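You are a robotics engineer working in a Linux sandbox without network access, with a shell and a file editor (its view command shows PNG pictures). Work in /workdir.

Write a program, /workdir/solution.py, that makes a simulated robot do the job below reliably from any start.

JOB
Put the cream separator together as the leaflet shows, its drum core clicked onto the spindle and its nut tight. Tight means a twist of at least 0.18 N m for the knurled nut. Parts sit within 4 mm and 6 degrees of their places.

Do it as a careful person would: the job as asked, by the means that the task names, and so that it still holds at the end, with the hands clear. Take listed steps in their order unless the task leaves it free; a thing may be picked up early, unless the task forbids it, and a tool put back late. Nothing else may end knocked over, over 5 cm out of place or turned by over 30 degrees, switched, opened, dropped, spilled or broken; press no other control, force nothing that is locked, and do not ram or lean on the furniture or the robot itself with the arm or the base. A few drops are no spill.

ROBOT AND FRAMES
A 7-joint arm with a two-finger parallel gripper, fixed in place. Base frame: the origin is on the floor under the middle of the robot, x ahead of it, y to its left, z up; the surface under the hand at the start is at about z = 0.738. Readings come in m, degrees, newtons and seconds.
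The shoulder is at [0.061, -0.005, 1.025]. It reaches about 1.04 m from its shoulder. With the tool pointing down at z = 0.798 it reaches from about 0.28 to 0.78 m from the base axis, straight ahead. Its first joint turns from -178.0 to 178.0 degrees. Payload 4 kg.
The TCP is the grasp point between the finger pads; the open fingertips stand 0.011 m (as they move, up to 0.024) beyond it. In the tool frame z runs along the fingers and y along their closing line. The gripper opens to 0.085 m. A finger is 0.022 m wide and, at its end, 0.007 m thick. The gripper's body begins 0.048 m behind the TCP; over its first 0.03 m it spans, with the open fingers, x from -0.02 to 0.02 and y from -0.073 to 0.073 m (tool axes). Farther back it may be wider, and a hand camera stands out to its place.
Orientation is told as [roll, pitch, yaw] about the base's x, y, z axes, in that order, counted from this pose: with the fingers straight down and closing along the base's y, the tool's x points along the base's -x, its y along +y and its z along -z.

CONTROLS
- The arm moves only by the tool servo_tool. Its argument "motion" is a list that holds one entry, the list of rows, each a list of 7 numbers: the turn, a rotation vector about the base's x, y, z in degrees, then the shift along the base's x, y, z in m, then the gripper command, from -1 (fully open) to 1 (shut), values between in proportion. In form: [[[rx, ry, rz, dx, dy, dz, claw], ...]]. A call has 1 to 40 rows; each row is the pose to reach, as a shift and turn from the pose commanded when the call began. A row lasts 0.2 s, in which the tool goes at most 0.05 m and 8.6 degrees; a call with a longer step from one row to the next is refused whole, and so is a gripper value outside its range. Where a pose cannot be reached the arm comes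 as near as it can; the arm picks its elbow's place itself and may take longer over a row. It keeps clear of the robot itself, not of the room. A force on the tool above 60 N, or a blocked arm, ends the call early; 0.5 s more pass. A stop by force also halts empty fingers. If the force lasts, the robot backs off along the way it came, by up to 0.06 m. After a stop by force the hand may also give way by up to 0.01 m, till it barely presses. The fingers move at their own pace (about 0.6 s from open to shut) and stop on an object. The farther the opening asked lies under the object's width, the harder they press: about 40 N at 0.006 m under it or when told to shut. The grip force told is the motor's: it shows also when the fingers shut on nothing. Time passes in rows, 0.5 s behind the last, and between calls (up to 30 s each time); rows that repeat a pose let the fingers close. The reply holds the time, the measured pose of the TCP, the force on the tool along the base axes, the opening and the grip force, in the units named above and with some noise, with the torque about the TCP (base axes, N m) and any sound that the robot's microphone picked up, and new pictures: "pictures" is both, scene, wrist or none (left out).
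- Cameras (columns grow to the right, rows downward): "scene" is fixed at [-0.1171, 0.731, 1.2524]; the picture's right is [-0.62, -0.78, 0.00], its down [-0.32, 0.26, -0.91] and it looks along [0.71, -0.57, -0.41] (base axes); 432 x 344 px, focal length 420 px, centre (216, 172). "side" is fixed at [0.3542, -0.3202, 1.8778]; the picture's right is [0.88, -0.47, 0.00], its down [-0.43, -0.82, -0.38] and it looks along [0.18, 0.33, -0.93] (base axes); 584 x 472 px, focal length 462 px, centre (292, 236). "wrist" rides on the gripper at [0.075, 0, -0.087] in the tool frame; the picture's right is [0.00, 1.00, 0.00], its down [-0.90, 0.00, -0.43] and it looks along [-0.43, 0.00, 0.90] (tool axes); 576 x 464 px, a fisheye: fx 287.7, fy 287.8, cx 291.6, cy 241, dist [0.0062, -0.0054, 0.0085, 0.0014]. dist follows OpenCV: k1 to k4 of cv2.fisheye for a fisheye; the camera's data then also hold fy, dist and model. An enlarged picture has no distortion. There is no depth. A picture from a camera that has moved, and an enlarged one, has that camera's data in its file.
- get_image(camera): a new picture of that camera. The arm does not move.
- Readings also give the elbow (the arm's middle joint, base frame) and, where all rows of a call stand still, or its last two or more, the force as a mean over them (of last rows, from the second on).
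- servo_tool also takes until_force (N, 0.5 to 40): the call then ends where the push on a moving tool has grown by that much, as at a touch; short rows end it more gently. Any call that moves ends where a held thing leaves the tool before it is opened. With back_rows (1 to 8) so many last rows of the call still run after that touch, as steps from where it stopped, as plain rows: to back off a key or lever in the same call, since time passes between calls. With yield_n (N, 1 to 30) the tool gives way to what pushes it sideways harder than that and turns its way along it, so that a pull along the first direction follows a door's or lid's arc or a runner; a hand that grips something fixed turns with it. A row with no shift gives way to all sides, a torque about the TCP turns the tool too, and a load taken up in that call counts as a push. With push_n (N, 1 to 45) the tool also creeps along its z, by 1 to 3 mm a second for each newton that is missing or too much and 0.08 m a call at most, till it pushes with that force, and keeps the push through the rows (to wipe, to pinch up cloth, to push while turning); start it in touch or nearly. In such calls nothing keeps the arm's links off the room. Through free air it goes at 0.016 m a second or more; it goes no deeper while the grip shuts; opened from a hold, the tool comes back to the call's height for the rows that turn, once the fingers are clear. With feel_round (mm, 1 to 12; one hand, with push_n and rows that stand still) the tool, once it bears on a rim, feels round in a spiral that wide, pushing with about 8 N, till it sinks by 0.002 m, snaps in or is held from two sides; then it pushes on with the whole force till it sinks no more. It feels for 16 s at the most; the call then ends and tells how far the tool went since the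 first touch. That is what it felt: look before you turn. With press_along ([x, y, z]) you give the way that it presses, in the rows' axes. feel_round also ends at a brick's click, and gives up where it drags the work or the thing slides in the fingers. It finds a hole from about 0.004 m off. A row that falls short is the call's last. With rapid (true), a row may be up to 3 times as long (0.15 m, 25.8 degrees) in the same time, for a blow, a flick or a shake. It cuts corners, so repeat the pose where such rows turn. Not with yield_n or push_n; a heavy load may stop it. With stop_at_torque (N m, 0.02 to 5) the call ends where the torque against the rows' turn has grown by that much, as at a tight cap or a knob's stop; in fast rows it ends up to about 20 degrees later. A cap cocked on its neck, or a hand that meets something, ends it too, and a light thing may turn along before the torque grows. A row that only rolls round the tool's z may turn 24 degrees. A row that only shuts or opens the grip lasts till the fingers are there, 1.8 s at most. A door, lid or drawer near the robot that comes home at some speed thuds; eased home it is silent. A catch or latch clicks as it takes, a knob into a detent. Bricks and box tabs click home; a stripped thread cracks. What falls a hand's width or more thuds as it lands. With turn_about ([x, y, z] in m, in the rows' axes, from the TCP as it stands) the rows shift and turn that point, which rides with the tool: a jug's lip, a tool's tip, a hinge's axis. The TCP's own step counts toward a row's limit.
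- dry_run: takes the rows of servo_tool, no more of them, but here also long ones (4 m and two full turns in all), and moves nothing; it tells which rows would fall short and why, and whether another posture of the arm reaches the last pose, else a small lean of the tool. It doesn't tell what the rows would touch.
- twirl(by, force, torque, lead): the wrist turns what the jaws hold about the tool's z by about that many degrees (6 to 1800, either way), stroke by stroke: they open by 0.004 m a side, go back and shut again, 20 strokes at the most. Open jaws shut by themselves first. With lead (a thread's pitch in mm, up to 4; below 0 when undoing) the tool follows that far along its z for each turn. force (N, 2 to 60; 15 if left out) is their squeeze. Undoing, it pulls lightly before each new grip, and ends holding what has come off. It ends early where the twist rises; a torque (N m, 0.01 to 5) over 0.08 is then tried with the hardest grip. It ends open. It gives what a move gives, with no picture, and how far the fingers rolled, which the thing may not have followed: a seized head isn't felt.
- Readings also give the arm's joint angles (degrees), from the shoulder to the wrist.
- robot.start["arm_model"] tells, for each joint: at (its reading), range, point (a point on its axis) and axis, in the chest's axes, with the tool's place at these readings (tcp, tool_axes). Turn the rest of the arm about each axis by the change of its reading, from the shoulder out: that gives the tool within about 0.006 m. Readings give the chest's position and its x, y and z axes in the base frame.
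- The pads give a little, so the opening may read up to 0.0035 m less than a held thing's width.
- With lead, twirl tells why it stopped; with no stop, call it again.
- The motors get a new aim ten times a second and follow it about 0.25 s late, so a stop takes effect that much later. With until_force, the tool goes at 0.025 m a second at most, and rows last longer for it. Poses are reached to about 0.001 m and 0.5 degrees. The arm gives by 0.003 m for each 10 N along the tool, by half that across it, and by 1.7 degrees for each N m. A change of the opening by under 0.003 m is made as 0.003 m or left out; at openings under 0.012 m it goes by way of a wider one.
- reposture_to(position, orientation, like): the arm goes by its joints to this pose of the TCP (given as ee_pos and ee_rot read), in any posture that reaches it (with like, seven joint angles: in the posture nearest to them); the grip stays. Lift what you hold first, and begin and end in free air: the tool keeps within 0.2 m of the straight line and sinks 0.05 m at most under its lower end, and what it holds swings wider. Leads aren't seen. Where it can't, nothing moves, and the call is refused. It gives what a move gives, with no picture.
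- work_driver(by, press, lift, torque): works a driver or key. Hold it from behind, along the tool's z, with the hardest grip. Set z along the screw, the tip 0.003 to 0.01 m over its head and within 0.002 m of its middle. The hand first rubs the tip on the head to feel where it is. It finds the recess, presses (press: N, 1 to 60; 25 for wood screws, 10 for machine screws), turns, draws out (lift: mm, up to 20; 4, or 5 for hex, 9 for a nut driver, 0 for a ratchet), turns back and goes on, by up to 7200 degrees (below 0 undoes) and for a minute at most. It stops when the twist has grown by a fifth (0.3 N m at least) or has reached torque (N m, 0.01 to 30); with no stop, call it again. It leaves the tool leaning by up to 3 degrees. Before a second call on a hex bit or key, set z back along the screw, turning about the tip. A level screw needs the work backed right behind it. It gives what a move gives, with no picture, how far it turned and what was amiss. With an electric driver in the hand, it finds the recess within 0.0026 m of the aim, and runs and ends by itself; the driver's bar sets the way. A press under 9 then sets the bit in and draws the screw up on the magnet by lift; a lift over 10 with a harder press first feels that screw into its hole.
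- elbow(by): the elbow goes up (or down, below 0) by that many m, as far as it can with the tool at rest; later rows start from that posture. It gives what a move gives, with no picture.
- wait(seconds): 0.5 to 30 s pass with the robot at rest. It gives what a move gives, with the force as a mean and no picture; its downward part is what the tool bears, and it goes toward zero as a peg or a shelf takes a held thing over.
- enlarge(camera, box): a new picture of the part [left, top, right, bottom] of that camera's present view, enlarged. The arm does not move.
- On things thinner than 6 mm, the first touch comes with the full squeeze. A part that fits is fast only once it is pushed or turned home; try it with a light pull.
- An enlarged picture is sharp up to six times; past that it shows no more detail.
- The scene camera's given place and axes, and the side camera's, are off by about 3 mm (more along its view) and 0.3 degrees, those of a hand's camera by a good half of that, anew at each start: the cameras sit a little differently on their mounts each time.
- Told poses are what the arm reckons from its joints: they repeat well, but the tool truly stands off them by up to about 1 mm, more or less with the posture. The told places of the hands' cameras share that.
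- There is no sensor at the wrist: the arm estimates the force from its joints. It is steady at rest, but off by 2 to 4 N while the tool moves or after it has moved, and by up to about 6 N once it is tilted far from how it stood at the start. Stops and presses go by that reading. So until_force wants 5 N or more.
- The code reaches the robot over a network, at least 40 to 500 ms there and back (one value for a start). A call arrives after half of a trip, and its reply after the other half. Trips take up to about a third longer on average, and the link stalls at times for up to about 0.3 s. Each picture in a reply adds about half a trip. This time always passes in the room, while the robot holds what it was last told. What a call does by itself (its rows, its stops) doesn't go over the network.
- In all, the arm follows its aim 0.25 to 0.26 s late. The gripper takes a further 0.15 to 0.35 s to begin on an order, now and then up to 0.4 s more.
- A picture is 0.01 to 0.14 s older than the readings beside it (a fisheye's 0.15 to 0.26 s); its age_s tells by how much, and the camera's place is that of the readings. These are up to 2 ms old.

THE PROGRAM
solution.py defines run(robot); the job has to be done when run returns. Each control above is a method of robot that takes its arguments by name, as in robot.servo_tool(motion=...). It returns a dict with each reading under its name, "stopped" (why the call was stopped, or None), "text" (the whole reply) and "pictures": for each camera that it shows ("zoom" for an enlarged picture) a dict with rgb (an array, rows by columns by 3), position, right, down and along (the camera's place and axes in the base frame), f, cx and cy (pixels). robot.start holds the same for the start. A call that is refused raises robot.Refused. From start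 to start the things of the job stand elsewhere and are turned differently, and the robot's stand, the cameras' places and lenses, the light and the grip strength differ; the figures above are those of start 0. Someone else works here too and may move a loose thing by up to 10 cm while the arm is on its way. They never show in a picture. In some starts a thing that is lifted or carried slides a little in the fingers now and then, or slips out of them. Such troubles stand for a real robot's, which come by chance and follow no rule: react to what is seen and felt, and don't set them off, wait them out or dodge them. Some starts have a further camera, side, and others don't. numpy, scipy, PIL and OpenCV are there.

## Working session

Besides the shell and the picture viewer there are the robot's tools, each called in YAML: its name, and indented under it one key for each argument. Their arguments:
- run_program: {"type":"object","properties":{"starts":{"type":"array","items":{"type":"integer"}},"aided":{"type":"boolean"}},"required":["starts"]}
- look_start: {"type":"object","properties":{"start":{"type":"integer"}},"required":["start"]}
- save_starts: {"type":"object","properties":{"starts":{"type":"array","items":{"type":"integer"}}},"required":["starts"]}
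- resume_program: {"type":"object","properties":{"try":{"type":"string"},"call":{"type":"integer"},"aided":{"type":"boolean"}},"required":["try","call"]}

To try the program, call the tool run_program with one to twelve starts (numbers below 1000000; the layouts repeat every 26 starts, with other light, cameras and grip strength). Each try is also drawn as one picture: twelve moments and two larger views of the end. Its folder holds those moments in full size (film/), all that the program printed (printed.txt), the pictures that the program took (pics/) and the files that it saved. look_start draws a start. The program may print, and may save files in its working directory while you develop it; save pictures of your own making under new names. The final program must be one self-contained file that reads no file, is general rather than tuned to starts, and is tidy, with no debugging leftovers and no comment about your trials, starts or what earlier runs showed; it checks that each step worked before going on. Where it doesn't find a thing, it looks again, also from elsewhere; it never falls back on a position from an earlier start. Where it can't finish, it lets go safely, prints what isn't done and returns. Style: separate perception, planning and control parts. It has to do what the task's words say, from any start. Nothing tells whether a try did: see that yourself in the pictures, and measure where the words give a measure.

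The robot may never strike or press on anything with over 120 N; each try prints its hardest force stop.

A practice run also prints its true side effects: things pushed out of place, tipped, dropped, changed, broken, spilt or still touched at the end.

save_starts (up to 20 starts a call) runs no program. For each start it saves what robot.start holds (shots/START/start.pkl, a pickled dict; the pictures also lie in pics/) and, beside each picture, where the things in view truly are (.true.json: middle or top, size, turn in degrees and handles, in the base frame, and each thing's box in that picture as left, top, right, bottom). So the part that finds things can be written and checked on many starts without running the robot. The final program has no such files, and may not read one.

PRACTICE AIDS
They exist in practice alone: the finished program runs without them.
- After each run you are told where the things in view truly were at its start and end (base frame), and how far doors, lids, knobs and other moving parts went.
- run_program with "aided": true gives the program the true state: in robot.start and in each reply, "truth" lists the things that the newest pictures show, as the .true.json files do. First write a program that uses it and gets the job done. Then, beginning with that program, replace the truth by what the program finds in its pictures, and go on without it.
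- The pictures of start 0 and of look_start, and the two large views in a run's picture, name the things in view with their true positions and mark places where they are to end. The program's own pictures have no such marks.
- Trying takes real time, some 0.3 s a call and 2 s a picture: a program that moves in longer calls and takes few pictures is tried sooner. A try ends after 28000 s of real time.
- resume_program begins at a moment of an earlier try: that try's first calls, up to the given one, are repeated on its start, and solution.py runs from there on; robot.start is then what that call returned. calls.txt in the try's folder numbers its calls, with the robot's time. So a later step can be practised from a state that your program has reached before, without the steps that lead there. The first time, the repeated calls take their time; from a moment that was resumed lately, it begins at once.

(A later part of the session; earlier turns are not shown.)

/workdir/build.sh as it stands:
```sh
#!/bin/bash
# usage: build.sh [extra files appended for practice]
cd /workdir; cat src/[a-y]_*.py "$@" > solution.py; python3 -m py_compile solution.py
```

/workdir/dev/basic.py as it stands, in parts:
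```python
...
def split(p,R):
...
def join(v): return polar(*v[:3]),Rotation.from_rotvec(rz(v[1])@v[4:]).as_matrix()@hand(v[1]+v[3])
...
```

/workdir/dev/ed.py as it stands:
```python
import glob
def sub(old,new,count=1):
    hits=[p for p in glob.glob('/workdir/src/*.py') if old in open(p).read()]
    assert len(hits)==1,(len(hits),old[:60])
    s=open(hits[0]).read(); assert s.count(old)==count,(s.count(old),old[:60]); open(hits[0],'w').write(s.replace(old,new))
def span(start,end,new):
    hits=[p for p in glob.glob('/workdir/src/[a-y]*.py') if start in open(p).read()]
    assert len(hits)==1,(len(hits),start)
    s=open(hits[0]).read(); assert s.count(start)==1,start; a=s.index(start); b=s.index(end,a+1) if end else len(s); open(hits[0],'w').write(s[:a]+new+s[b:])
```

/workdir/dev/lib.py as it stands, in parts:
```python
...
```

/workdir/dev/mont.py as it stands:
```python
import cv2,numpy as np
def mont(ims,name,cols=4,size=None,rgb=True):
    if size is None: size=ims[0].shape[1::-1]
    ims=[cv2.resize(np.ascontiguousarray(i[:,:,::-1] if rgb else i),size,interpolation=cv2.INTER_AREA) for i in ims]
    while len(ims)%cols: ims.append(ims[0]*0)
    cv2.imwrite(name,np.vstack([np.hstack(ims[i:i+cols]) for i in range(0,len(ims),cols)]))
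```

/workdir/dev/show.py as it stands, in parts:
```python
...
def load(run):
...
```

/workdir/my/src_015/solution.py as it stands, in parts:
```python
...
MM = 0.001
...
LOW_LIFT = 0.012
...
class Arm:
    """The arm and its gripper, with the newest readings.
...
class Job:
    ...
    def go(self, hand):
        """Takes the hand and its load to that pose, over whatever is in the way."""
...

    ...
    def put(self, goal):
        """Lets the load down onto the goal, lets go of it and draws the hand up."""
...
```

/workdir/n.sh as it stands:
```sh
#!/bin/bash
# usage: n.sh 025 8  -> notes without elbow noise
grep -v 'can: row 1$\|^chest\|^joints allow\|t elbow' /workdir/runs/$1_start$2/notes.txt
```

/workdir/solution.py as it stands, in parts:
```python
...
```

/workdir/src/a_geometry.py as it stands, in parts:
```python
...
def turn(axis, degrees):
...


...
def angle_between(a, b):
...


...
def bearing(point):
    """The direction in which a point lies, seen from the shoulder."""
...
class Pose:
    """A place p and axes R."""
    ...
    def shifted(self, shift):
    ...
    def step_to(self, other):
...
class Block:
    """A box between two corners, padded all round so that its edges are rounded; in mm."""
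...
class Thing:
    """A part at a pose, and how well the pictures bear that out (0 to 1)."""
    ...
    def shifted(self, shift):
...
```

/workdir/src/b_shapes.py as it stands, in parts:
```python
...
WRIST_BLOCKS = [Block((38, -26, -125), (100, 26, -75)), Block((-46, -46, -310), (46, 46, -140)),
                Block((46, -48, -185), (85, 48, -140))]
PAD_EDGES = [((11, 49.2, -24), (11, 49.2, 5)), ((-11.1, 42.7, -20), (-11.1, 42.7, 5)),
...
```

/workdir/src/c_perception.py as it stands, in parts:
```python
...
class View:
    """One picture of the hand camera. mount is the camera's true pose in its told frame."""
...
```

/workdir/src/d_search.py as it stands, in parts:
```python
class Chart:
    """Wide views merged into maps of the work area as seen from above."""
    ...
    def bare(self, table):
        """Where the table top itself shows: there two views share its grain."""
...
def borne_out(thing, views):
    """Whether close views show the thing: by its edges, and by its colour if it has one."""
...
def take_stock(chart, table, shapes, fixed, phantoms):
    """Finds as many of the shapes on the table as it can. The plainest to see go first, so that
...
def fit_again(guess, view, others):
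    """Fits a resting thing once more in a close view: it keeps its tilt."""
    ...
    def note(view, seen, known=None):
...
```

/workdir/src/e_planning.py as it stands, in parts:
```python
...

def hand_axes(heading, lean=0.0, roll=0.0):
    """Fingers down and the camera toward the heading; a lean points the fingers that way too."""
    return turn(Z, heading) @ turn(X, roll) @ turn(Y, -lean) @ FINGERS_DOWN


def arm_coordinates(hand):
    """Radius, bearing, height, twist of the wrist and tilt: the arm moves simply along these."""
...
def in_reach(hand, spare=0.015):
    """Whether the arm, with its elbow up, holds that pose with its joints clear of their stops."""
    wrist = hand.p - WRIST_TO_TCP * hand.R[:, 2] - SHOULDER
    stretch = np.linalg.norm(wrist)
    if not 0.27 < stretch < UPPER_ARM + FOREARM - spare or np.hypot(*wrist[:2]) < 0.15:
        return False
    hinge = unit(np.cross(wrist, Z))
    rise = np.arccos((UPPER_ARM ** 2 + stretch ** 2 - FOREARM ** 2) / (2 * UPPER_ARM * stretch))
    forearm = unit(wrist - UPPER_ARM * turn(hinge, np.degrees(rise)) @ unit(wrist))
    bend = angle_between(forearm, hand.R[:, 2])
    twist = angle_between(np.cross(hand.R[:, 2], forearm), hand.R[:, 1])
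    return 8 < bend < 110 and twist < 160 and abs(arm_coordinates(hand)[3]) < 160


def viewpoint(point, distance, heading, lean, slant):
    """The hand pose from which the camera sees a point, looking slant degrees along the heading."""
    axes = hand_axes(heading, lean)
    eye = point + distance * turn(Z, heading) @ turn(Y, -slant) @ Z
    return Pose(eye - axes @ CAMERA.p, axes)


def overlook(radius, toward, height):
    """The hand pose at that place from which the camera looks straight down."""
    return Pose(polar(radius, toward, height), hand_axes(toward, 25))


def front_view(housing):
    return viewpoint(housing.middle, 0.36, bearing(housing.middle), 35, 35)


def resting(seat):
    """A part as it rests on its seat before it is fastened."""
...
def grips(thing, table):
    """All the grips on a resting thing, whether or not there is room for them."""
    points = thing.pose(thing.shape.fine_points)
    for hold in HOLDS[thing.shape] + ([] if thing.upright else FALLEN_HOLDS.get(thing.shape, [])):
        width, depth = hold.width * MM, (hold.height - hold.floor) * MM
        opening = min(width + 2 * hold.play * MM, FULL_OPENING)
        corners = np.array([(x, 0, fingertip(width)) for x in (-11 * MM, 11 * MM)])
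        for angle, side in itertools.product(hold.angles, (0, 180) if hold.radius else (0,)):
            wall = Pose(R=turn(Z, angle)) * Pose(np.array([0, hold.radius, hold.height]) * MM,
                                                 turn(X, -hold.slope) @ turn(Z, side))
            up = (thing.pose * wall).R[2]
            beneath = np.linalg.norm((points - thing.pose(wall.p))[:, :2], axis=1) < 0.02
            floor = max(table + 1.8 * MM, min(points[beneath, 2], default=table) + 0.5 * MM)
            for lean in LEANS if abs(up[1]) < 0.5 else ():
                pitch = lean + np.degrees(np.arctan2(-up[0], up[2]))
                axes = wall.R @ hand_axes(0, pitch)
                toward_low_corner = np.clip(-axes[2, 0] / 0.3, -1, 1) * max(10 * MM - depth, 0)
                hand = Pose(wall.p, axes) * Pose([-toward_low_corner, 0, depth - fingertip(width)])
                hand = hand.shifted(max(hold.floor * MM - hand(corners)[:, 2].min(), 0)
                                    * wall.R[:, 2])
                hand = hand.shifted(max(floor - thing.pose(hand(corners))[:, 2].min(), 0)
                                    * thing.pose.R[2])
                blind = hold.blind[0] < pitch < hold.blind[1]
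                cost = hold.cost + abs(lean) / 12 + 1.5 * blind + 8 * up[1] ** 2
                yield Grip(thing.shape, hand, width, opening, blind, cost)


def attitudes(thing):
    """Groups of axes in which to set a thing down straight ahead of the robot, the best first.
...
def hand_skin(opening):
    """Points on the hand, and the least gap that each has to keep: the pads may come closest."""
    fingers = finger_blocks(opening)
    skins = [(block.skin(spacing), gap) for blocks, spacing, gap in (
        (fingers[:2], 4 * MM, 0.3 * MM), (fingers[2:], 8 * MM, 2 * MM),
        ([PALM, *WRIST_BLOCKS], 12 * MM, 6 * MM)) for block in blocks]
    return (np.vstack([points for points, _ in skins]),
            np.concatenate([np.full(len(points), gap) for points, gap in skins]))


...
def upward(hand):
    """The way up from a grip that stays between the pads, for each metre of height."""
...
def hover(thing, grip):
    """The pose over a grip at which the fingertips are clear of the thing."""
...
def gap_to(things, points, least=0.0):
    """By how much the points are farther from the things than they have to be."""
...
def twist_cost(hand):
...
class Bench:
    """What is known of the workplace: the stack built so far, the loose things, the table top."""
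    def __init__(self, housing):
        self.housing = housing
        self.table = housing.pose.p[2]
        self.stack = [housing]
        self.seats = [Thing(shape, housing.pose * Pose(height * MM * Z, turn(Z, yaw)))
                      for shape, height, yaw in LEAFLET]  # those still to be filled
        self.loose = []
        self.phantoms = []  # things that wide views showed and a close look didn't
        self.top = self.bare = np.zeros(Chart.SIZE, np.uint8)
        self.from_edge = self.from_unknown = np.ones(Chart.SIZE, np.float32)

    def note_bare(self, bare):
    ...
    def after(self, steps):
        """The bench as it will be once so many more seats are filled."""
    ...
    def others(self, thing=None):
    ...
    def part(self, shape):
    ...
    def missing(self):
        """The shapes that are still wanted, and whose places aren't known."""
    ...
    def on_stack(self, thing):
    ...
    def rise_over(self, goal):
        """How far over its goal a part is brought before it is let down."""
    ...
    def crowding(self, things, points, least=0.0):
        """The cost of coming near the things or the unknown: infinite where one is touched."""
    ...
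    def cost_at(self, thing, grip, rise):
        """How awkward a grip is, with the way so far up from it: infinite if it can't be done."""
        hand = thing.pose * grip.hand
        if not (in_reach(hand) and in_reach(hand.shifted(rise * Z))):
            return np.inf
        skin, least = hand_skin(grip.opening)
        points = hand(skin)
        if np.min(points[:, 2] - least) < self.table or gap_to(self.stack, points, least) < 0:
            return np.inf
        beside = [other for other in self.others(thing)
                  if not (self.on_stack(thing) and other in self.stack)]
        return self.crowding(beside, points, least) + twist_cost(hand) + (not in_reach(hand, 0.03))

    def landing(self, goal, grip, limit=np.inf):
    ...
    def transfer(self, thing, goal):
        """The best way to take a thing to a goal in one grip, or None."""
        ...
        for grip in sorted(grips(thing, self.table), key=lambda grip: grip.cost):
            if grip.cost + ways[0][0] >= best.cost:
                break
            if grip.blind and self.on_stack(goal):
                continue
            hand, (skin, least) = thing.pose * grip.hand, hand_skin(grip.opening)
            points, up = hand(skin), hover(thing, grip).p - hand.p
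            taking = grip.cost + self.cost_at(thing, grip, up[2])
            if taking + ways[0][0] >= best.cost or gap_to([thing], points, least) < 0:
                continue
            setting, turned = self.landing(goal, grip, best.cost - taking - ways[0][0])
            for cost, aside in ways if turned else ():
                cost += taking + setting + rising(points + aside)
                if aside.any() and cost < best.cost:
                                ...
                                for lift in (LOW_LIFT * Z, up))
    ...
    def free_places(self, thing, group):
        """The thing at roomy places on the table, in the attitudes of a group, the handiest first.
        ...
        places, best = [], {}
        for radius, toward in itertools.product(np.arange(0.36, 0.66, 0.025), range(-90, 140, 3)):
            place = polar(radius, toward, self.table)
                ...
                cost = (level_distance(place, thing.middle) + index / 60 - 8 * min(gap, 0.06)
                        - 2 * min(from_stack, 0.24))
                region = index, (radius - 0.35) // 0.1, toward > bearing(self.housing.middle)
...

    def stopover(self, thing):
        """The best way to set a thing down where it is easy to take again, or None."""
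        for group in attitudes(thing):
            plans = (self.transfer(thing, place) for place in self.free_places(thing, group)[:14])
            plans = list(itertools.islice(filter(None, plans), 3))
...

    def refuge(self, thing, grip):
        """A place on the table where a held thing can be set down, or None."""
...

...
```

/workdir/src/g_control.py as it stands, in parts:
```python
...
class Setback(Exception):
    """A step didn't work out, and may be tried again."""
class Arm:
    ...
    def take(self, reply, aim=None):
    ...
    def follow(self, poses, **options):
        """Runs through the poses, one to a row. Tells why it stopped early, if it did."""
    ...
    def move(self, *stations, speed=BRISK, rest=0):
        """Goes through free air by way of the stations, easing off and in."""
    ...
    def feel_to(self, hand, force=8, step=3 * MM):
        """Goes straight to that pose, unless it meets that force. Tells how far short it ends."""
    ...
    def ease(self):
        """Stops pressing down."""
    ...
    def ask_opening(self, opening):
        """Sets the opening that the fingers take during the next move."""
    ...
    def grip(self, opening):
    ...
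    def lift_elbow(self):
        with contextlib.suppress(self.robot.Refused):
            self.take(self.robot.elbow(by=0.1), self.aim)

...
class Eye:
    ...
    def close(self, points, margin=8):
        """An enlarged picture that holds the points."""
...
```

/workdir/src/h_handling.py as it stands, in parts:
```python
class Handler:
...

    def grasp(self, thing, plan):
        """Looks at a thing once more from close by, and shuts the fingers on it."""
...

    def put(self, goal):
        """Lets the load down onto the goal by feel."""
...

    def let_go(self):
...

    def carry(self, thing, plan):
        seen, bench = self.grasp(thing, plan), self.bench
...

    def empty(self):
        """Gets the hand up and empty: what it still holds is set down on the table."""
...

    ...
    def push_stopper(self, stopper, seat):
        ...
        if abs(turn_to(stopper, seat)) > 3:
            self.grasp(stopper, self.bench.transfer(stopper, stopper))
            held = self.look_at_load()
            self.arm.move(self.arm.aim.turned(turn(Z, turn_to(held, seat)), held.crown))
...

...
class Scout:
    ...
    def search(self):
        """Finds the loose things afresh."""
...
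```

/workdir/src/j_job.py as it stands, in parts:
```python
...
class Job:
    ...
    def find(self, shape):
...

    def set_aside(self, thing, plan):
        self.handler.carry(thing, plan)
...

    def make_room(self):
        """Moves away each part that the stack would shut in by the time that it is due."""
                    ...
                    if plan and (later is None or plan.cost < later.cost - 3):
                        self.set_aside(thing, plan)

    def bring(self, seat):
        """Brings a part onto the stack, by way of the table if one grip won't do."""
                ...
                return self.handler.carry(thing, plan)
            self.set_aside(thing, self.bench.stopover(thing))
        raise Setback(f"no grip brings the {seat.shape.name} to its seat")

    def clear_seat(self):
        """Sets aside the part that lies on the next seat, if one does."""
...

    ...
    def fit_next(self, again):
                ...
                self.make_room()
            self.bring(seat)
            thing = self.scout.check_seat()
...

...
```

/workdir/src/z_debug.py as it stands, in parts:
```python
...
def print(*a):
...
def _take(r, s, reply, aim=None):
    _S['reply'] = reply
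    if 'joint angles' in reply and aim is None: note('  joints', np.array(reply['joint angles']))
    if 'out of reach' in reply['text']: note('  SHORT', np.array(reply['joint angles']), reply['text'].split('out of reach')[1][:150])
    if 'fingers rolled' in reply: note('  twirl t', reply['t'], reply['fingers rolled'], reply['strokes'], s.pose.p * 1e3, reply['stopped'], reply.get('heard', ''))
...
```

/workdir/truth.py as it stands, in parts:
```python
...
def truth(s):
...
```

View /workdir/my/t.jpg

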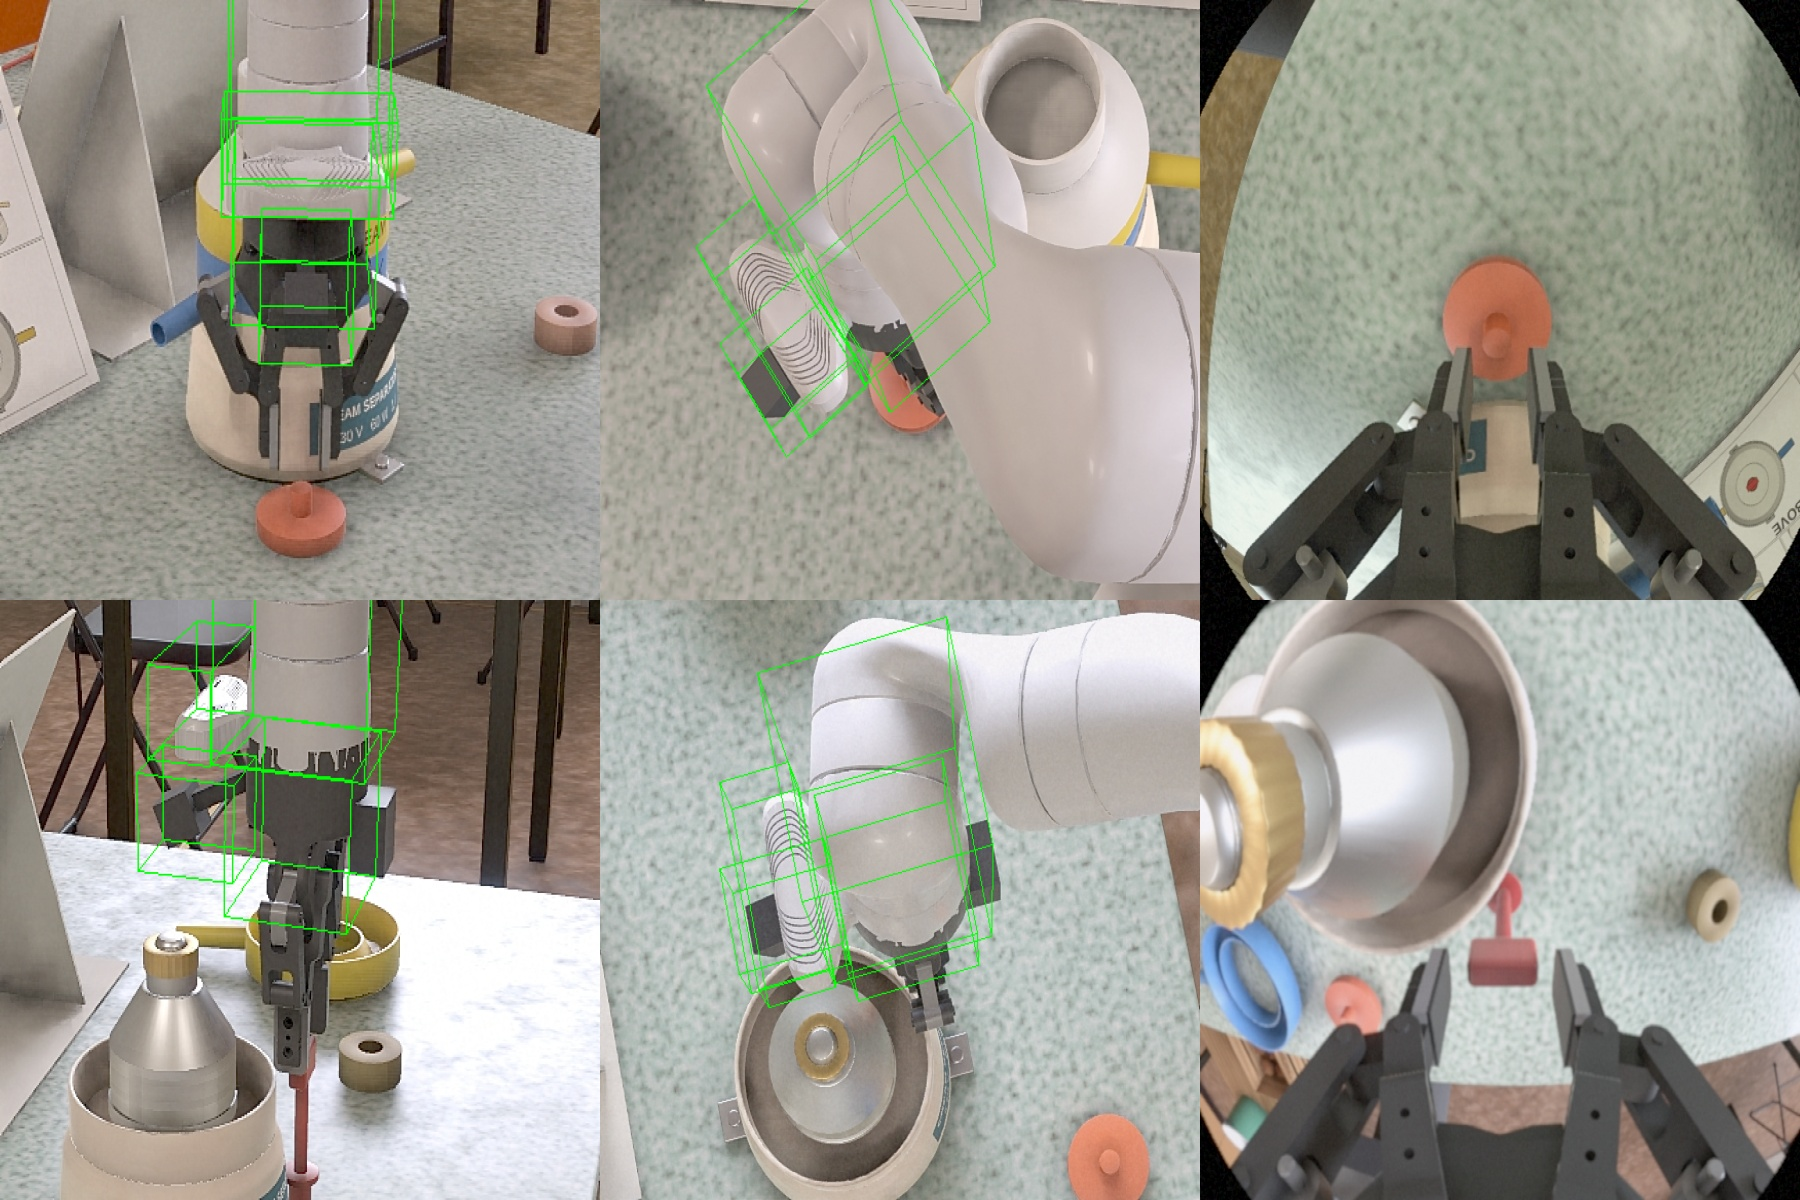

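```bash
cd /workdir/dev && cat > _e.py <<'E'
from ed import *
sub('''                Block((46, -48, -185), (85, 48, -140))]''','''                Block((46, -48, -185), (85, 48, -140)), Block((-58, -22, -126), (-38, 22, -82))]''')
sub('''(fingers[:2], 4 * MM, 0.3 * MM), (fingers[2:], 8 * MM, 2 * MM),''','''(fingers[:2], 4 * MM, 1.5 * MM), (fingers[2:], 8 * MM, 3 * MM),''')
sub('''gap_to([thing], points, least) < 0:''','''gap_to([thing], points, least / 5) < 0:''')
sub('''    for hold in HOLDS[thing.shape] + ([] if thing.upright else FALLEN_HOLDS.get(thing.shape, [])):
''','''    holds = HOLDS[thing.shape] + ([] if thing.upright else FALLEN_HOLDS.get(thing.shape, []))
    snug = [replace(hold, play=3, cost=hold.cost + 1) for hold in holds if hold.width > 6]
    for hold in holds + snug:
''')
sub('''def hand_axes(heading, lean=0.0, roll=0.0):''','''def hand_axes(heading, lean=0.0):''')
sub('''turn(Z, heading) @ turn(X, roll) @ turn(Y, -lean)''','''turn(Z, heading) @ turn(Y, -lean)''')
sub('''if not 0.27 < stretch''','''if not 0.3 < stretch''')
sub('''return 8 < bend < 110''','''return 14 < bend < 110''')
span('def viewpoint(','def overlook(','''def viewpoint(point, distance, heading, lean, slant, twist=0.0):
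    """The hand pose from which the camera sees a point, looking slant degrees along the heading."""
    axes = hand_axes(heading + twist, lean)
    eye = point + distance * turn(Z, heading) @ turn(Y, -slant) @ Z
    return Pose(eye - axes @ CAMERA.p, axes)


''')
sub('''bearing(housing.middle), 35, 35)''','''bearing(housing.middle), 35, 35, twist=-85)''')
sub('''self.take(self.robot.elbow(by=0.1), self.aim)''','''self.take(self.robot.elbow(by=0.1))''')
sub('''    if 'joint angles' in reply and aim is None: note('  joints', np.array(reply['joint angles']))
    if 'out of reach' in reply['text']: note''','''    if 'out of reach' in reply['text'] and aim is not None: note''')
sub(""".split('out of reach')[1][:150])""",""".split('as the arm can:')[1].split(chr(10))[0][:150])""")
E
python3 _e.py; cat >> lib.py <<'E'
def bench_of(L, a=None):
    lab=[f for p in L for f in p['fits'] if f[0]=='label'][-1]; b=Bench(Thing(HOUSING,Pose(lab[2],lab[3])))
    if a is None:
        k=[i for i,p in enumerate(L) if any(f[0]=='insp' for f in p['fits'])][0]; a=[i for i,p in enumerate(L) if i>k and p.get('model')=='fisheye'][0]
    chart=Chart([View(p,p['w'],Pose(*p['mount'])) for p in L[a:a+8]])
    b.loose=take_stock(chart,b.table,b.missing()+[STAND],b.others(),[]); b.note_bare(chart.bare(b.table)); return b
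E
cat > _t.py <<'E'
from show import *
b=bench_of(load('025_start29')).after(7); t=b.part(CREAM_SPOUT)
for g in grips(t,b.table):
    h=t.pose*g.hand
    if in_reach(h):
        skin,least=hand_skin(g.opening)
        print(np.round(arm_coordinates(h),2),round(angle_between(h.R[:,2],-Z)),'cost',b.cost_at(t,g,.045),'own gap %.1f'%(1e3*gap_to([t],h(skin),least/5)),'low %.1f'%(1e3*(np.min(h(skin)[:,2]-least)-b.table)))
print([(np.round(p.pose.p,2).tolist(),round(p.pose.yaw)) for p in b.free_places(t,attitudes(t)[0])[:14]])
print(b.stopover(t))
E
python3 _t.py
```

```text
[  0.88 -19.99   0.78 136.24  -0.72  -0.76   0.  ] 60 cost inf own gap -3.7 low -21.4
[  0.88 -19.99   0.78 -43.76  -0.72  -0.76   0.  ] 60 cost 1.1329887889423158 own gap -1.6 low 10.5
[  0.89 -20.87   0.79 152.11  -0.37  -0.69   0.  ] 45 cost 1.6068720797542853 own gap 1.2 low 10.5
[  0.89 -20.83   0.78 152.08  -0.42  -0.8    0.  ] 52 cost inf own gap -0.9 low -2.9
[  0.89 -20.8    0.78 152.05  -0.49  -0.93   0.  ] 60 cost inf own gap -2.2 low -21.4
[  0.89 -20.87   0.79 -27.89  -0.37  -0.69   0.  ] 45 cost 0.053998335098992496 own gap 1.2 low 10.5
[  0.89 -20.83   0.78 -27.92  -0.42  -0.8    0.  ] 52 cost 0.05413458450561742 own gap -0.9 low 10.5
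[  0.89 -20.8    0.78 -27.95  -0.49  -0.93   0.  ] 60 cost 0.0542664306993315 own gap -1.6 low 10.5
[  0.91 -21.39   0.79 -12.36  -0.17  -0.77   0.  ] 45 cost 0.010606736815091196 own gap 1.2 low 10.5
[  0.9  -21.38   0.78 -12.37  -0.19  -0.89   0.  ] 52 cost 0.010633922928934676 own gap -0.9 low 10.5
[  0.9  -21.36   0.78 -12.39  -0.22  -1.02   0.  ] 60 cost 0.010660236220702491 own gap -1.6 low 10.5
[  0.92 -21.65   0.79   2.89   0.04  -0.78   0.  ] 45 cost 0.0005817019734949258 own gap 1.2 low 10.5
[  0.94 -21.65   0.78  17.89   0.28  -0.86   0.  ] 52 cost 1.2158305852849116 own gap -0.9 low 10.5
[  0.94 -21.67   0.78  17.91   0.32  -1.     0.  ] 60 cost 0.2158831804025976 own gap -1.6 low 10.5
[  0.94 -13.73   0.78 -20.02  -0.31  -0.85   0.  ] 52 cost 1.0278329783034674 own gap -0.9 low 10.5
[  0.94 -13.71   0.78 -20.04  -0.36  -0.98   0.  ] 60 cost 0.027898387120852727 own gap -1.6 low 10.5
[  0.94 -13.73   0.78 159.98  -0.31  -0.85   0.  ] 52 cost inf own gap -0.9 low -2.9
[  0.94 -13.71   0.78 159.96  -0.36  -0.98   0.  ] 60 cost inf own gap -1.6 low -21.4
[  0.92 -13.69   0.79  -5.06  -0.07  -0.78   0.  ] 45 cost 1.0017769930556775 own gap 1.2 low 10.5
[  0.91 -13.91   0.79  10.15   0.14  -0.77   0.  ] 45 cost 0.007160481580733857 own gap 1.2 low 10.5
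[  0.91 -13.93   0.78  10.18   0.19  -1.03   0.  ] 60 cost 0.007196599162788614 own gap -1.6 low 10.5
[  0.89 -14.4    0.79  25.64   0.34  -0.71   0.  ] 45 cost 0.04566268494955979 own gap 1.2 low 10.5
[  0.89 -14.43   0.78  25.68   0.39  -0.82   0.  ] 52 cost 0.045778362878005616 own gap -0.9 low 10.5
[  0.89 -14.46   0.78  25.71   0.45  -0.94   0.  ] 60 cost 0.04589030749105856 own gap -1.6 low 10.5
[   0.89  -14.4     0.79 -154.36    0.34   -0.71    0.  ] 45 cost 1.6545978172910385 own gap 1.2 low 10.5
[   0.89  -14.43    0.78 -154.32    0.39   -0.82    0.  ] 52 cost inf own gap -0.9 low -2.9
[   0.89  -14.46    0.78 -154.29    0.45   -0.94    0.  ] 60 cost inf own gap -1.6 low -21.4
[([0.45, 0.2, 0.75], 131), ([0.45, 0.25, 0.75], -103), ([0.45, 0.25, 0.75], 137), ([0.55, 0.0, 0.75], -16), ([0.47, 0.21, 0.75], -169), ([0.43, 0.17, 0.75], -52), ([0.43, 0.17, 0.75], 68), ([0.43, 0.17, 0.75], 8), ([0.43, 0.27, 0.75], -40), ([0.33, 0.37, 0.75], 98), ([0.29, 0.45, 0.75], 47)]
Transfer(grip=Grip(shape=Shape(name='cream spout', solids=[<lib.Lathe object at 0x7ff20d6b4490>, <lib.Lathe object at 0x7ff20df53a10>], signature=(32, [63, 66]), colour='yellow', period=360), hand=<lib.Pose object at 0x7ff20d25e270>, width=0.005, opening=0.015, blind=np.False_, cost=np.float64(3.75)), aside=array([0., 0., 0.]), goal=Thing(shape=Shape(name='cream spout', solids=[<lib.Lathe object at 0x7ff20d6b4490>, <lib.Lathe object at 0x7ff20df53a10>], signature=(32, [63, 66]), colour='yellow', period=360), pose=<lib.Pose object at 0x7ff20d275190>, match=0.0), cost=np.float64(4.402482143403661))
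```

```bash
cd /workdir/dev && cat > _e.py <<'E'
from ed import *
sub('''np.arange(0.36, 0.66, 0.025)''','''np.arange(0.36, 0.72, 0.025)''')
sub('''                        - 2 * min(from_stack, 0.24))''','''                        - 2 * min(from_stack, 0.24) + abs(radius - 0.55))''')
sub('''self.free_places(thing, group)[:14])''','''self.free_places(thing, group)[:24])''')
span('    def grasp(self, thing, plan):','    def put(self, goal):','''    def approach(self, thing, planner):
        """Hovers over a thing and looks at it again, until a planned transfer suits what is seen."""
        bench = self.bench
        for _, plan in zip(range(3), iter(lambda: planner(thing), None)):
            self.arm.ask_opening(plan.grip.opening)
            self.go(hover(thing, plan.grip).shifted(plan.aside))
            view = self.eye.close(thing.points, 15)
            seen = fit_again(thing, view, bench.others(thing))
            if not borne_out(seen, [view]):
                bench.phantoms.append(thing)
                raise Setback(f"the {thing.shape.name} isn't where it was")
            thing.pose = seen.pose
            if bench.cost_at(thing, plan.grip, 0) < np.inf:
                return plan
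        raise Setback(f"there is no way to take the {thing.shape.name}")

    def grasp(self, thing, grip):
        arm, hand, over = self.arm, thing.pose * grip.hand, hover(thing, grip)
        arm.move(over, speed=SLOW)
        if arm.feel_to(hand) > 3 * MM:
            self.bench.snags.append(hand)
            raise Setback(f"the hand met something on its way to the {thing.shape.name}")
        arm.grip(0)
        if abs(arm.opening - grip.width) > 3.5 * MM or arm.opening < 1.2 * MM:
            self.bench.snags.append(hand)
            arm.grip(grip.opening)
            raise Setback(f"the fingers didn't close on the {thing.shape.name}")
        self.bench.loose.remove(thing)
        self.grip = grip

''')
span('    def carry(self, thing, plan):','    def empty(self):','''    def carry(self, thing, planner):
        """Takes a thing to where the planner wants it, and tells where that is."""
        bench, plan = self.bench, self.approach(thing, planner)
        self.grasp(thing, plan.grip)
        lifted = self.arm.aim.shifted(
            (bench.rise_over(thing) if bench.on_stack(thing) else LOW_LIFT) * Z)
        self.arm.move(lifted, lifted.shifted(plan.aside), lifted.shifted(plan.aside + 0.01 * Z),
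                      speed=CREEPING)
        self.put(plan.goal)
        self.let_go()
        return plan.goal

''')
sub('''            self.grasp(stopper, self.bench.transfer(stopper, stopper))
''','''            plan = self.approach(stopper, lambda thing: self.bench.transfer(thing, thing))
            self.grasp(stopper, plan.grip)
''')
sub('''        self.top = self.bare =''','''        self.snags = []     # hand poses at which a grasp failed
        self.top = self.bare =''')
sub('''        return self.crowding(beside, points, least) + twist_cost(hand) + (not in_reach(hand, 0.03))
''','''        snags = sum(np.linalg.norm(hand.step_to(snag) / np.repeat([0.012, 0.25], 3)) < 1
                    for snag in self.snags)
        return (self.crowding(beside, points, least) + twist_cost(hand) + 4 * snags
                + (not in_reach(hand, 0.03)))
''')
sub('''    def refuge(self''','''    def toward_seat(self, thing):
        """The best way to take a thing to the next seat, or else to a stopover, or None."""
        direct = thing.pose.tilt < 40 and self.transfer(thing, resting(self.seats[0]))
        return direct or self.stopover(thing)

    def refuge(self''')
span('    def set_aside(self','    def make_room(','''    def shift(self, thing, planner):
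        """Carries a thing, and keeps track of it. Tells whether it went onto the stack."""
        self.arm.heard.clear()
        placed = self.handler.carry(thing, planner)
        self.bench.loose.insert(0, placed)
        if not placed.upright:
            self.scout.search()
        return self.bench.on_stack(placed)

''')
sub('''                        self.set_aside(thing, plan)''','''                        self.shift(thing, bench.stopover)''')
span('    def bring(self','    def clear_seat(','''    def bring(self, shape):
        """Brings a part onto the stack, by way of the table if one grip won't do."""
        if not any(self.shift(self.find(shape), self.bench.toward_seat) for _ in range(4)):
            raise Setback(f"no grip brings the {shape.name} to its seat")

''')
sub('''self.set_aside(thing, self.bench.stopover(thing))''','''self.shift(thing, self.bench.stopover)''')
sub('''self.bring(seat)''','''self.bring(seat.shape)''')
E
python3 _e.py; cd ..; cat > my/probe3.py <<'E'


def run(robot):
    arm = Arm(robot); arm.claw = 1.0
    def look(tag):
        tr = robot.get_image(camera='side')['truth']
        tr = tr if isinstance(tr, list) else sum(tr.values(), [])
        _bi.print(tag, np.round(arm.pose.p * 1e3, 1), arm.force, '%.1f' % (arm.opening * 1e3), ' '.join('%s %s %s' % (t['name'].split()[-1][:3], np.round(np.array(t['middle']) * 1e3, 1), t.get('turned', t.get('turn'))) for t in tr if t['name'].split()[-1] in ('spout', 'chamber', 'float', 'hopper')))
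        return tr
    _bi.print(look('start')[0])
    arm.follow([arm.aim.shifted(1.3 * MM * Z)]); look('eased')
    arm.grip(0.017); look('opened')
    arm.move(arm.aim.shifted(0.05 * upward(arm.aim)), speed=SLOW); look('up')
E
./build.sh src/z_debug.py my/probe3.py
```

```text
(no output)
```

resume_program:
  try: "025_start28"
  call: 430
  aided: true

```text
start 28: the program crashed; ended at 1067 s after 1 calls; force stops 0; side effects: sep bowl is still touched; picture: runs/028_start28/film.png
truly, at the start (base frame, m): cone disc middle [0.391, 0.154, 0.76], turned 42.0 degrees; cone disc middle [0.488, -0.02, 0.76], turned 12.0 degrees; cone disc middle [0.563, -0.087, 0.76], turned 31.0 degrees; drum hood middle [0.546, 0.084, 0.78], turned -64.0 degrees; milk spout middle [0.248, 0.378, 0.761], turned 126.0 degrees; cream spout middle [0.746, 0.012, 0.761], turned -64.0 degrees; float chamber middle [0.46, 0.46, 0.781], turned -57.0 degrees; orange float middle [0.417, 0.279, 0.758], turned -70.0 degrees; milk hopper middle [0.342, 0.588, 0.784], turned -55.0 degrees; red stopper middle [0.65, -0.14, 0.794], turned 102.0 degrees; drum core middle [0.659, 0.171, 0.792], turned 71.0 degrees; knurled nut middle [0.704, -0.189, 0.751], turned 24.0 degrees
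truly, at the end (base frame, m): milk spout middle [0.518, 0.279, 0.85], turned 120.0 degrees; cream spout middle [0.549, 0.222, 0.876], turned -62.0 degrees; float chamber middle [0.534, 0.251, 0.922], turned 136.0 degrees; milk hopper middle [0.534, 0.252, 0.992], turned -64.0 degrees; red stopper middle [0.65, -0.14, 0.794], turned 102.0 degrees; wiring chart middle [0.823, 0.251, 0.867], turned 123.0 degrees
Traceback (most recent call last):
  File "solution.py", line 2205, in run
    _bi.print(look('start')[0])
              ~~~~^^^^^^^^^
  File "solution.py", line 2203, in look
    _bi.print(tag, np.round(arm.pose.p * 1e3, 1), arm.force, '%.1f' % (arm.opening * 1e3), ' '.join('%s %s %s' % (t['name'].split()[-1][:3], np.round(np.array(t['middle']) * 1e3, 1), t.get('turned', t.get('turn'))) for t in tr if t['name'].split()[-1] in ('spout', 'chamber', 'float', 'hopper')))
                                                                                           ~~~~~~~~^^^^^^^^^^^^^^^^^^^^^^^^^^^^^^^^^^^^^^^^^^^^^^^^^^^^^^^^^^^^^^^^^^^^^^^^^^^^^^^^^^^^^^^^^^^^^^^^^^^^^^^^^^^^^^^^^^^^^^^^^^^^^^^^^^^^^^^^^^^^^^^^^^^^^^^^^^^^^^^^^^^^^^^^^^^^^^^^^^^^^^^^^^^^^^^^^^^^
  File "solution.py", line 2203, in <genexpr>
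    _bi.print(tag, np.round(arm.pose.p * 1e3, 1), arm.force, '%.1f' % (arm.opening * 1e3), ' '.join('%s %s %s' % (t['name'].split()[-1][:3], np.round(np.array(t['middle']) * 1e3, 1), t.get('turned', t.get('turn'))) for t in tr if t['name'].split()[-1] in ('spout', 'chamber', 'float', 'hopper')))
                                                                                                                                                               ~^^^^^^^^^^
KeyError: 'middle'
```

```bash
cd /workdir; python3 -c "
import json,glob
d=json.load(open(glob.glob('shots/*/pics/*side.true.json')[0])); print(str(d)[:500])"; cat > my/probe3.py <<'E'


def run(robot):
    arm = Arm(robot); arm.claw = 1.0
    def look(tag):
        tr = robot.get_image(camera='scene')['truth']
        T.append(tr)
        _bi.print(tag, np.round(arm.pose.p * 1e3, 1), arm.force, '%.1f' % (arm.opening * 1e3))
    T = []
    look('start')
    goal = arm.aim.shifted((1.0229 - arm.aim.p[2]) * Z)
    arm.feel_to(goal.shifted(0.012 * Z)); look('near')
    for k in range(10, -1, -2):
        arm.follow([goal.shifted(k * MM * Z)]); look(k)
    arm.ease(); look('eased')
    arm.grip(0.017); look('opened')
    arm.move(arm.aim.shifted(0.05 * upward(arm.aim)), speed=SLOW); look('up')
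    _pk.dump(T, open('truth.pkl', 'wb'))
E
./build.sh src/z_debug.py my/probe3.py
```

```text
{'time_s': 0.0, 'things': [{'name': 'cone disc', 'centre': [0.691, -0.037, 0.758], 'size': [0.07, 0.066, 0.03], 'yaw': -71.0, 'tilt': 0, 'foot_top_z': [0.743, 0.773], 'box': [328, 197, 354, 221]}, {'name': 'cone disc', 'centre': [0.693, -0.18, 0.758], 'size': [0.07, 0.066, 0.03], 'yaw': 36.0, 'tilt': 0, 'foot_top_z': [0.743, 0.773], 'box': [379, 220, 406, 245]}, {'name': 'cone disc', 'centre': [0.738, -0.272, 0.758], 'size': [0.07, 0.066, 0.03], 'yaw': 33.0, 'tilt': 0, 'foot_top_z': [0.743, 0.77
```

resume_program:
  try: "025_start28"
  call: 429
  aided: true

```text
start 28: the program ran to its end; ended at 1081 s after 21 calls; force stops 0; side effects: none; picture: runs/029_start28/film.png
truly, at the start (base frame, m): cone disc middle [0.391, 0.154, 0.76], turned 42.0 degrees; cone disc middle [0.488, -0.02, 0.76], turned 12.0 degrees; cone disc middle [0.563, -0.087, 0.76], turned 31.0 degrees; drum hood middle [0.546, 0.084, 0.78], turned -64.0 degrees; milk spout middle [0.248, 0.378, 0.761], turned 126.0 degrees; cream spout middle [0.746, 0.012, 0.761], turned -64.0 degrees; float chamber middle [0.46, 0.46, 0.781], turned -57.0 degrees; orange float middle [0.417, 0.279, 0.758], turned -70.0 degrees; milk hopper middle [0.342, 0.588, 0.784], turned -55.0 degrees; red stopper middle [0.65, -0.14, 0.794], turned 102.0 degrees; drum core middle [0.659, 0.171, 0.792], turned 71.0 degrees; knurled nut middle [0.704, -0.189, 0.751], turned 24.0 degrees
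truly, at the end (base frame, m): milk spout middle [0.518, 0.279, 0.85], turned 120.0 degrees; cream spout middle [0.549, 0.222, 0.876], turned -62.0 degrees; float chamber middle [0.534, 0.251, 0.922], turned 136.0 degrees; milk hopper middle [0.534, 0.252, 0.991], turned -64.0 degrees; red stopper middle [0.65, -0.14, 0.794], turned 102.0 degrees; wiring chart middle [0.823, 0.251, 0.867], turned 123.0 degrees
start [ 562.7  176.2 1052.5] [-1.4  0.7 -1. ] 4.3
near [ 562.4  176.  1035.2] [-2.3  0.6 -1.2] 4.3
10 [ 562.4  176.2 1032.6] [ 0.   0.6 -0.5] 4.3
8 [ 562.8  176.3 1031.2] [0.1 0.2 0.2] 4.3
6 [ 562.9  176.4 1028.7] [-0.6  1.  -0.6] 4.3
4 [ 562.7  176.2 1027.9] [-0.5  0.3  0.2] 4.3
2 [ 562.6  176.5 1024.9] [-0.8  0.9  0.7] 4.3
0 [ 563.1  176.3 1024.4] [-1.1  1.7  2.2] 4.3
eased [ 563.1  176.1 1024.7] [-1.8  1.5  0.4] 4.3
opened [ 563.1  176.1 1025. ] [-1.7  0.4  1.7] 16.8
up [ 566.3  164.1 1074.3] [-0.8  2.4 -1.7] 16.8
```

```bash
cd /workdir; python3 -c "
import pickle
for tr in pickle.load(open('runs/029_start28/truth.pkl','rb')):
    tr = tr if isinstance(tr, list) else sum(tr.values(), [])
    print([(t['name'].split()[-1],[round(1e3*c) for c in t['centre']],t['yaw'],t.get('tilt')) for t in tr if t['name'].split()[-1] in ('spout','chamber','float','hopper')])
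"; ./n.sh 025 28 | awk '/ insp orange float 121/{f=1} f' | head -14 | cut -c1-150; grep -h 'tube\|peer' runs/025_start{12,25,26,27,44}/notes.txt | tr -d '\n' | sed 's/ m [0-9.]*//g' | cut -c1-900
```

```text
[('spout', [518, 279, 850], 120.0, 0), ('spout', [549, 222, 876], -62.0, 0), ('chamber', [534, 250, 922], 136.0, 0), ('float', [534, 253, 937], 158.0, 0), ('hopper', [533, 252, 1019], -64.0, 0)]
[('spout', [518, 279, 850], 120.0, 0), ('spout', [549, 222, 876], -62.0, 0), ('chamber', [534, 250, 922], 136.0, 0), ('float', [534, 253, 937], 158.0, 0), ('hopper', [533, 252, 1002], -64.0, 0)]
[('spout', [518, 279, 850], 120.0, 0), ('spout', [549, 222, 876], -62.0, 0), ('chamber', [534, 250, 922], 136.0, 0), ('float', [534, 253, 937], 158.0, 0), ('hopper', [533, 253, 1000], -64.0, 0)]
[('spout', [518, 279, 850], 120.0, 0), ('spout', [549, 222, 876], -62.0, 0), ('chamber', [534, 250, 922], 136.0, 0), ('float', [534, 253, 937], 158.0, 0), ('hopper', [533, 253, 998], -64.0, 0)]
[('spout', [518, 279, 850], 120.0, 0), ('spout', [549, 222, 876], -62.0, 0), ('chamber', [534, 250, 922], 136.0, 0), ('float', [534, 253, 937], 158.0, 0), ('hopper', [534, 253, 996], -64.0, 0)]
[('spout', [518, 279, 850], 120.0, 0), ('spout', [549, 222, 876], -62.0, 0), ('chamber', [534, 251, 922], 136.0, 0), ('float', [534, 254, 937], 158.0, 0), ('hopper', [534, 252, 995], -64.0, 0)]
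[('spout', [518, 279, 850], 120.0, 0), ('spout', [549, 222, 876], -62.0, 0), ('chamber', [534, 251, 922], 136.0, 0), ('float', [534, 254, 937], 158.0, 0), ('hopper', [534, 253, 992], -64.0, 0)]
[('spout', [518, 279, 850], 120.0, 0), ('spout', [549, 222, 876], -62.0, 0), ('chamber', [534, 251, 922], 136.0, 0), ('float', [534, 254, 937], 158.0, 0), ('hopper', [534, 253, 992], -64.0, 0)]
[('spout', [518, 279, 850], 120.0, 0), ('spout', [549, 222, 876], -62.0, 0), ('chamber', [534, 251, 922], 136.0, 0), ('float', [534, 254, 937], 158.0, 0), ('hopper', [534, 253, 992], -64.0, 0)]
[('spout', [518, 279, 850], 120.0, 0), ('spout', [549, 222, 876], -62.0, 0), ('chamber', [534, 251, 922], 136.0, 0), ('float', [534, 254, 937], 158.0, 0), ('hopper', [534, 252, 991], -64.0, 0)]
[('spout', [518, 279, 850], 120.0, 0), ('spout', [549, 222, 876], -62.0, 0), ('chamber', [534, 251, 922], 136.0, 0), ('float', [534, 254, 937], 158.0, 0), ('hopper', [534, 252, 991], -64.0, 0)]
  insp orange float 121 [0.9 0.6 0.2] tilt 0.14 yaw 0.00 m 0.97 cpu 0.11
plan milk hopper n 11 r0.61 tw-28 lean14 -> r0.53 tw-1 lean14 aside [0.0 0.0 0.0] cost 0.55 cpu 0.31
    t 1044.60 n 19  p [391.6 507.3 873.4] err [-0.1 0.2 0.2] F [-1.7 0.7 0.4] w 16.8  
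  seen 123 [-0.7 -1.8 0.1] 0.00 m 0.91
    t 1046.90 n 5  p [388.9 508.7 859.5] err [-0.3 0.4 0.2] F [-1.9 0.7 1.8] w 16.8  
    t 1050.70 n 15 feel p [383.7 517.3 817.5] err [-0.3 -0.0 -0.0] F [-0.4 1.4 0.3] w 16.8  
    t 1052.30 n 1  p [383.7 517.4 817.6] err [-0.3 0.1 0.1] F [0.3 1.3 0.7] w 4.3  
    t 1054.30 n 6  p [384.3 517.4 839.6] err [0.3 0.1 0.1] F [0.3 1.1 -2.3] w 4.3  
    t 1060.50 n 26  p [559.4 174.7 1069.9] err [0.1 -0.3 0.5] F [-1.4 2.9 -1.5] w 4.3  
  held 124 [-3.4 0.1 0.5] [-0.2 0.8 0.0] m 0.88
    t 1063.20 n 6  p [562.8 176.2 1052.7] err [0.0 0.1 -0.2] F [-1.4 0.7 -1.0] w 4.3  
    t 1066.00 n 10 feel p [562.8 175.7 1024.2] err [0.0 -0.4 1.3] F [-0.3 0.3 3.9] w 4.3  
    t 1067.00 n 1  p [562.9 175.7 1024.3] err [0.1 -0.4 0.1] F [-0.4 0.7 2.9] w 4.3  
    t 1068.40 n 1  p [562.8 175.7 1024.3] err [0.0 -0.4 0.1] F [-0.5 0.7 2.1] w 16.8  
  tube 67 0.50  tube 68 -0.13  peer 69 [-0.8 0.8 0.0]  tube 78 0.81  tube 79 -0.04  tube 83 0.11  tube 84 -0.12  tube 95 -0.08  tube 96 0.05  tube 107 -0.09  tube 108 0.00  tube 119 0.14  tube 120 -0.12  tube 131 -0.08  tube 132 -0.27  tube 143 -0.39  tube 144 0.04  peer 145 [0.2 0.0 0.0]  tube 154 0.08  tube 155 0.10  tube 156 -0.08  tube 157 -0.03  tube 158 -0.09  tube 159 0.07  tube 160 -0.15  tube 161 0.14  tube 69 0.40  tube 70 -0.56  peer 71 [0.2 0.0 0.0]  tube 80 0.32  tube 81 -0.51  tube 78 -0.10  tube 79 1.14  peer 80 [0.0 0.5 0.0]  tube 89 -0.12  tube 90 1.01  tube 143 -0.06  tube 144 -0.40  tube 155 -0.18  tube 156 -0.27  tube 167 -0.09  tube 168 -0.32  peer 169 [0.2 0.2 0.0]  tube 178 -0.15  tube 179 -0.28  tube 180 0.05  tube 181 -0.22
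```

```bash
cd /workdir; grep ' 1392.3\| 1395.2\| 1396.2\| 1397.6' runs/025_start28/calls.txt; grep ' 710.4\| 713.6' runs/023_start5/calls.txt; cat > my/probe3.py <<'E'


def run(robot):
    arm = Arm(robot); arm.claw = 1.0
    def look(tag):
        tr = robot.get_image(camera='scene')['truth']
        tr = tr if isinstance(tr, list) else sum(tr.values(), [])
        _bi.print(tag, np.round(arm.pose.p * 1e3, 1), arm.force, *['%s %d,%d,%d %d' % (t['name'].split()[-1][:2], *[round(1e3 * c) for c in t['centre']], t['yaw']) for t in tr if t['name'].split()[-1] in ('spout', 'chamber', 'float', 'hopper')])
    look('start')
    arm.grip(0.017); look('opened')
    arm.move(arm.aim.shifted(0.05 * upward(arm.aim)), speed=SLOW); look('up')
E
./build.sh src/z_debug.py my/probe3.py
```

```text
575 1392.3 s servo_tool
576 1395.2 s servo_tool
577 1396.2 s servo_tool
578 1397.6 s servo_tool
240 710.4 s servo_tool
241 713.6 s servo_tool
```

resume_program:
  try: "025_start28"
  call: 577
  aided: true

```text
start 28: the program ran to its end; ended at 1401 s after 5 calls; force stops 0; side effects: none; picture: runs/030_start28/film.png
truly, at the start (base frame, m): cone disc middle [0.391, 0.154, 0.76], turned 42.0 degrees; cone disc middle [0.488, -0.02, 0.76], turned 12.0 degrees; cone disc middle [0.563, -0.087, 0.76], turned 31.0 degrees; drum hood middle [0.546, 0.084, 0.78], turned -64.0 degrees; milk spout middle [0.248, 0.378, 0.761], turned 126.0 degrees; cream spout middle [0.746, 0.012, 0.761], turned -64.0 degrees; float chamber middle [0.46, 0.46, 0.781], turned -57.0 degrees; orange float middle [0.417, 0.279, 0.758], turned -70.0 degrees; milk hopper middle [0.342, 0.588, 0.784], turned -55.0 degrees; red stopper middle [0.65, -0.14, 0.794], turned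 102.0 degrees; drum core middle [0.659, 0.171, 0.792], turned 71.0 degrees; knurled nut middle [0.704, -0.189, 0.751], turned 24.0 degrees
truly, at the end (base frame, m): milk spout middle [0.516, 0.279, 0.85], turned 124.0 degrees; cream spout middle [0.55, 0.226, 0.876], turned -57.0 degrees; float chamber middle [0.533, 0.253, 0.922], turned 151.0 degrees; milk hopper middle [0.534, 0.253, 0.991], turned -66.0 degrees; red stopper middle [0.65, -0.14, 0.794], turned 102.0 degrees; wiring chart middle [0.823, 0.251, 0.867], turned 123.0 degrees
start [ 562.   176.5 1024.1] [0.4 1.9 1.4] sp 516,279,850 124 sp 550,226,876 -57 ch 533,253,922 151 ho 534,253,992 -66
opened [ 561.9  176.4 1024.1] [0.3 1.6 0.6] sp 516,279,850 124 sp 550,226,876 -57 ch 533,253,922 151 ho 534,253,991 -66
up [ 565.7  164.1 1073.7] [-0.1  1.8 -0.9] sp 516,279,850 124 sp 550,226,876 -57 ch 533,253,922 151 ho 534,253,991 -66
```

resume_program:
  try: "023_start5"
  call: 247
  aided: true

```text
start 5: the program ran to its end; ended at 731 s after 5 calls; force stops 0; side effects: none; picture: runs/031_start5/film.png
truly, at the start (base frame, m): cone disc middle [0.38, 0.197, 0.756], turned 150.0 degrees; cone disc middle [0.497, 0.168, 0.756], turned -44.0 degrees; cone disc middle [0.597, 0.04, 0.756], turned 37.0 degrees; drum hood middle [0.265, 0.271, 0.776], turned 94.0 degrees; milk spout middle [0.131, 0.414, 0.757], turned 146.0 degrees; cream spout middle [0.793, 0.136, 0.757], turned 48.0 degrees; float chamber middle [0.272, 0.546, 0.777], turned 141.0 degrees; orange float middle [0.293, 0.387, 0.754], turned -43.0 degrees; milk hopper middle [0.024, 0.66, 0.78], turned 38.0 degrees; red stopper middle [0.659, 0.236, 0.79], turned -39.0 degrees; drum core middle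 [0.539, 0.331, 0.788], turned -101.0 degrees; knurled nut middle [0.619, 0.168, 0.747], turned -81.0 degrees
truly, at the end (base frame, m): cone disc middle [0.408, 0.411, 0.868], turned 176.0 degrees; cone disc middle [0.408, 0.411, 0.844], turned -3.0 degrees; cone disc middle [0.408, 0.411, 0.856], turned 92.0 degrees; drum hood middle [0.408, 0.411, 0.862], turned 90.0 degrees; milk spout middle [0.38, 0.427, 0.846], turned 149.0 degrees; cream spout middle [0.433, 0.394, 0.872], turned -31.0 degrees; float chamber middle [0.407, 0.411, 0.918], turned 66.0 degrees; orange float middle [0.41, 0.411, 0.933], turned -173.0 degrees; milk hopper middle [0.408, 0.411, 0.987], turned 23.0 degrees; red stopper middle [0.659, 0.236, 0.79], turned -39.0 degrees; drum core middle [0.408, 0.411, 0.866], turned -75.0 degrees; knurled nut middle [0.408, 0.411, 0.903], turned -50.0 degrees; wiring chart middle [0.674, 0.523, 0.863], turned 146.0 degrees
start [ 465.2  350.4 1023. ] [-1.3  0.8 -0.1] sp 380,427,846 149 sp 433,394,872 -31 ch 407,411,918 66 fl 410,411,933 -173 ho 409,411,988 23
opened [ 465.2  350.5 1023.1] [-1.2  1.4 -0.3] sp 380,427,846 149 sp 433,394,872 -31 ch 407,411,918 66 fl 410,411,933 -173 ho 408,411,987 23
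up [ 473.1  341.1 1072.5] [-0.4 -1.   0.3] sp 380,427,846 149 sp 433,394,872 -31 ch 407,411,918 66 fl 410,411,933 -173 ho 408,411,987 23
```

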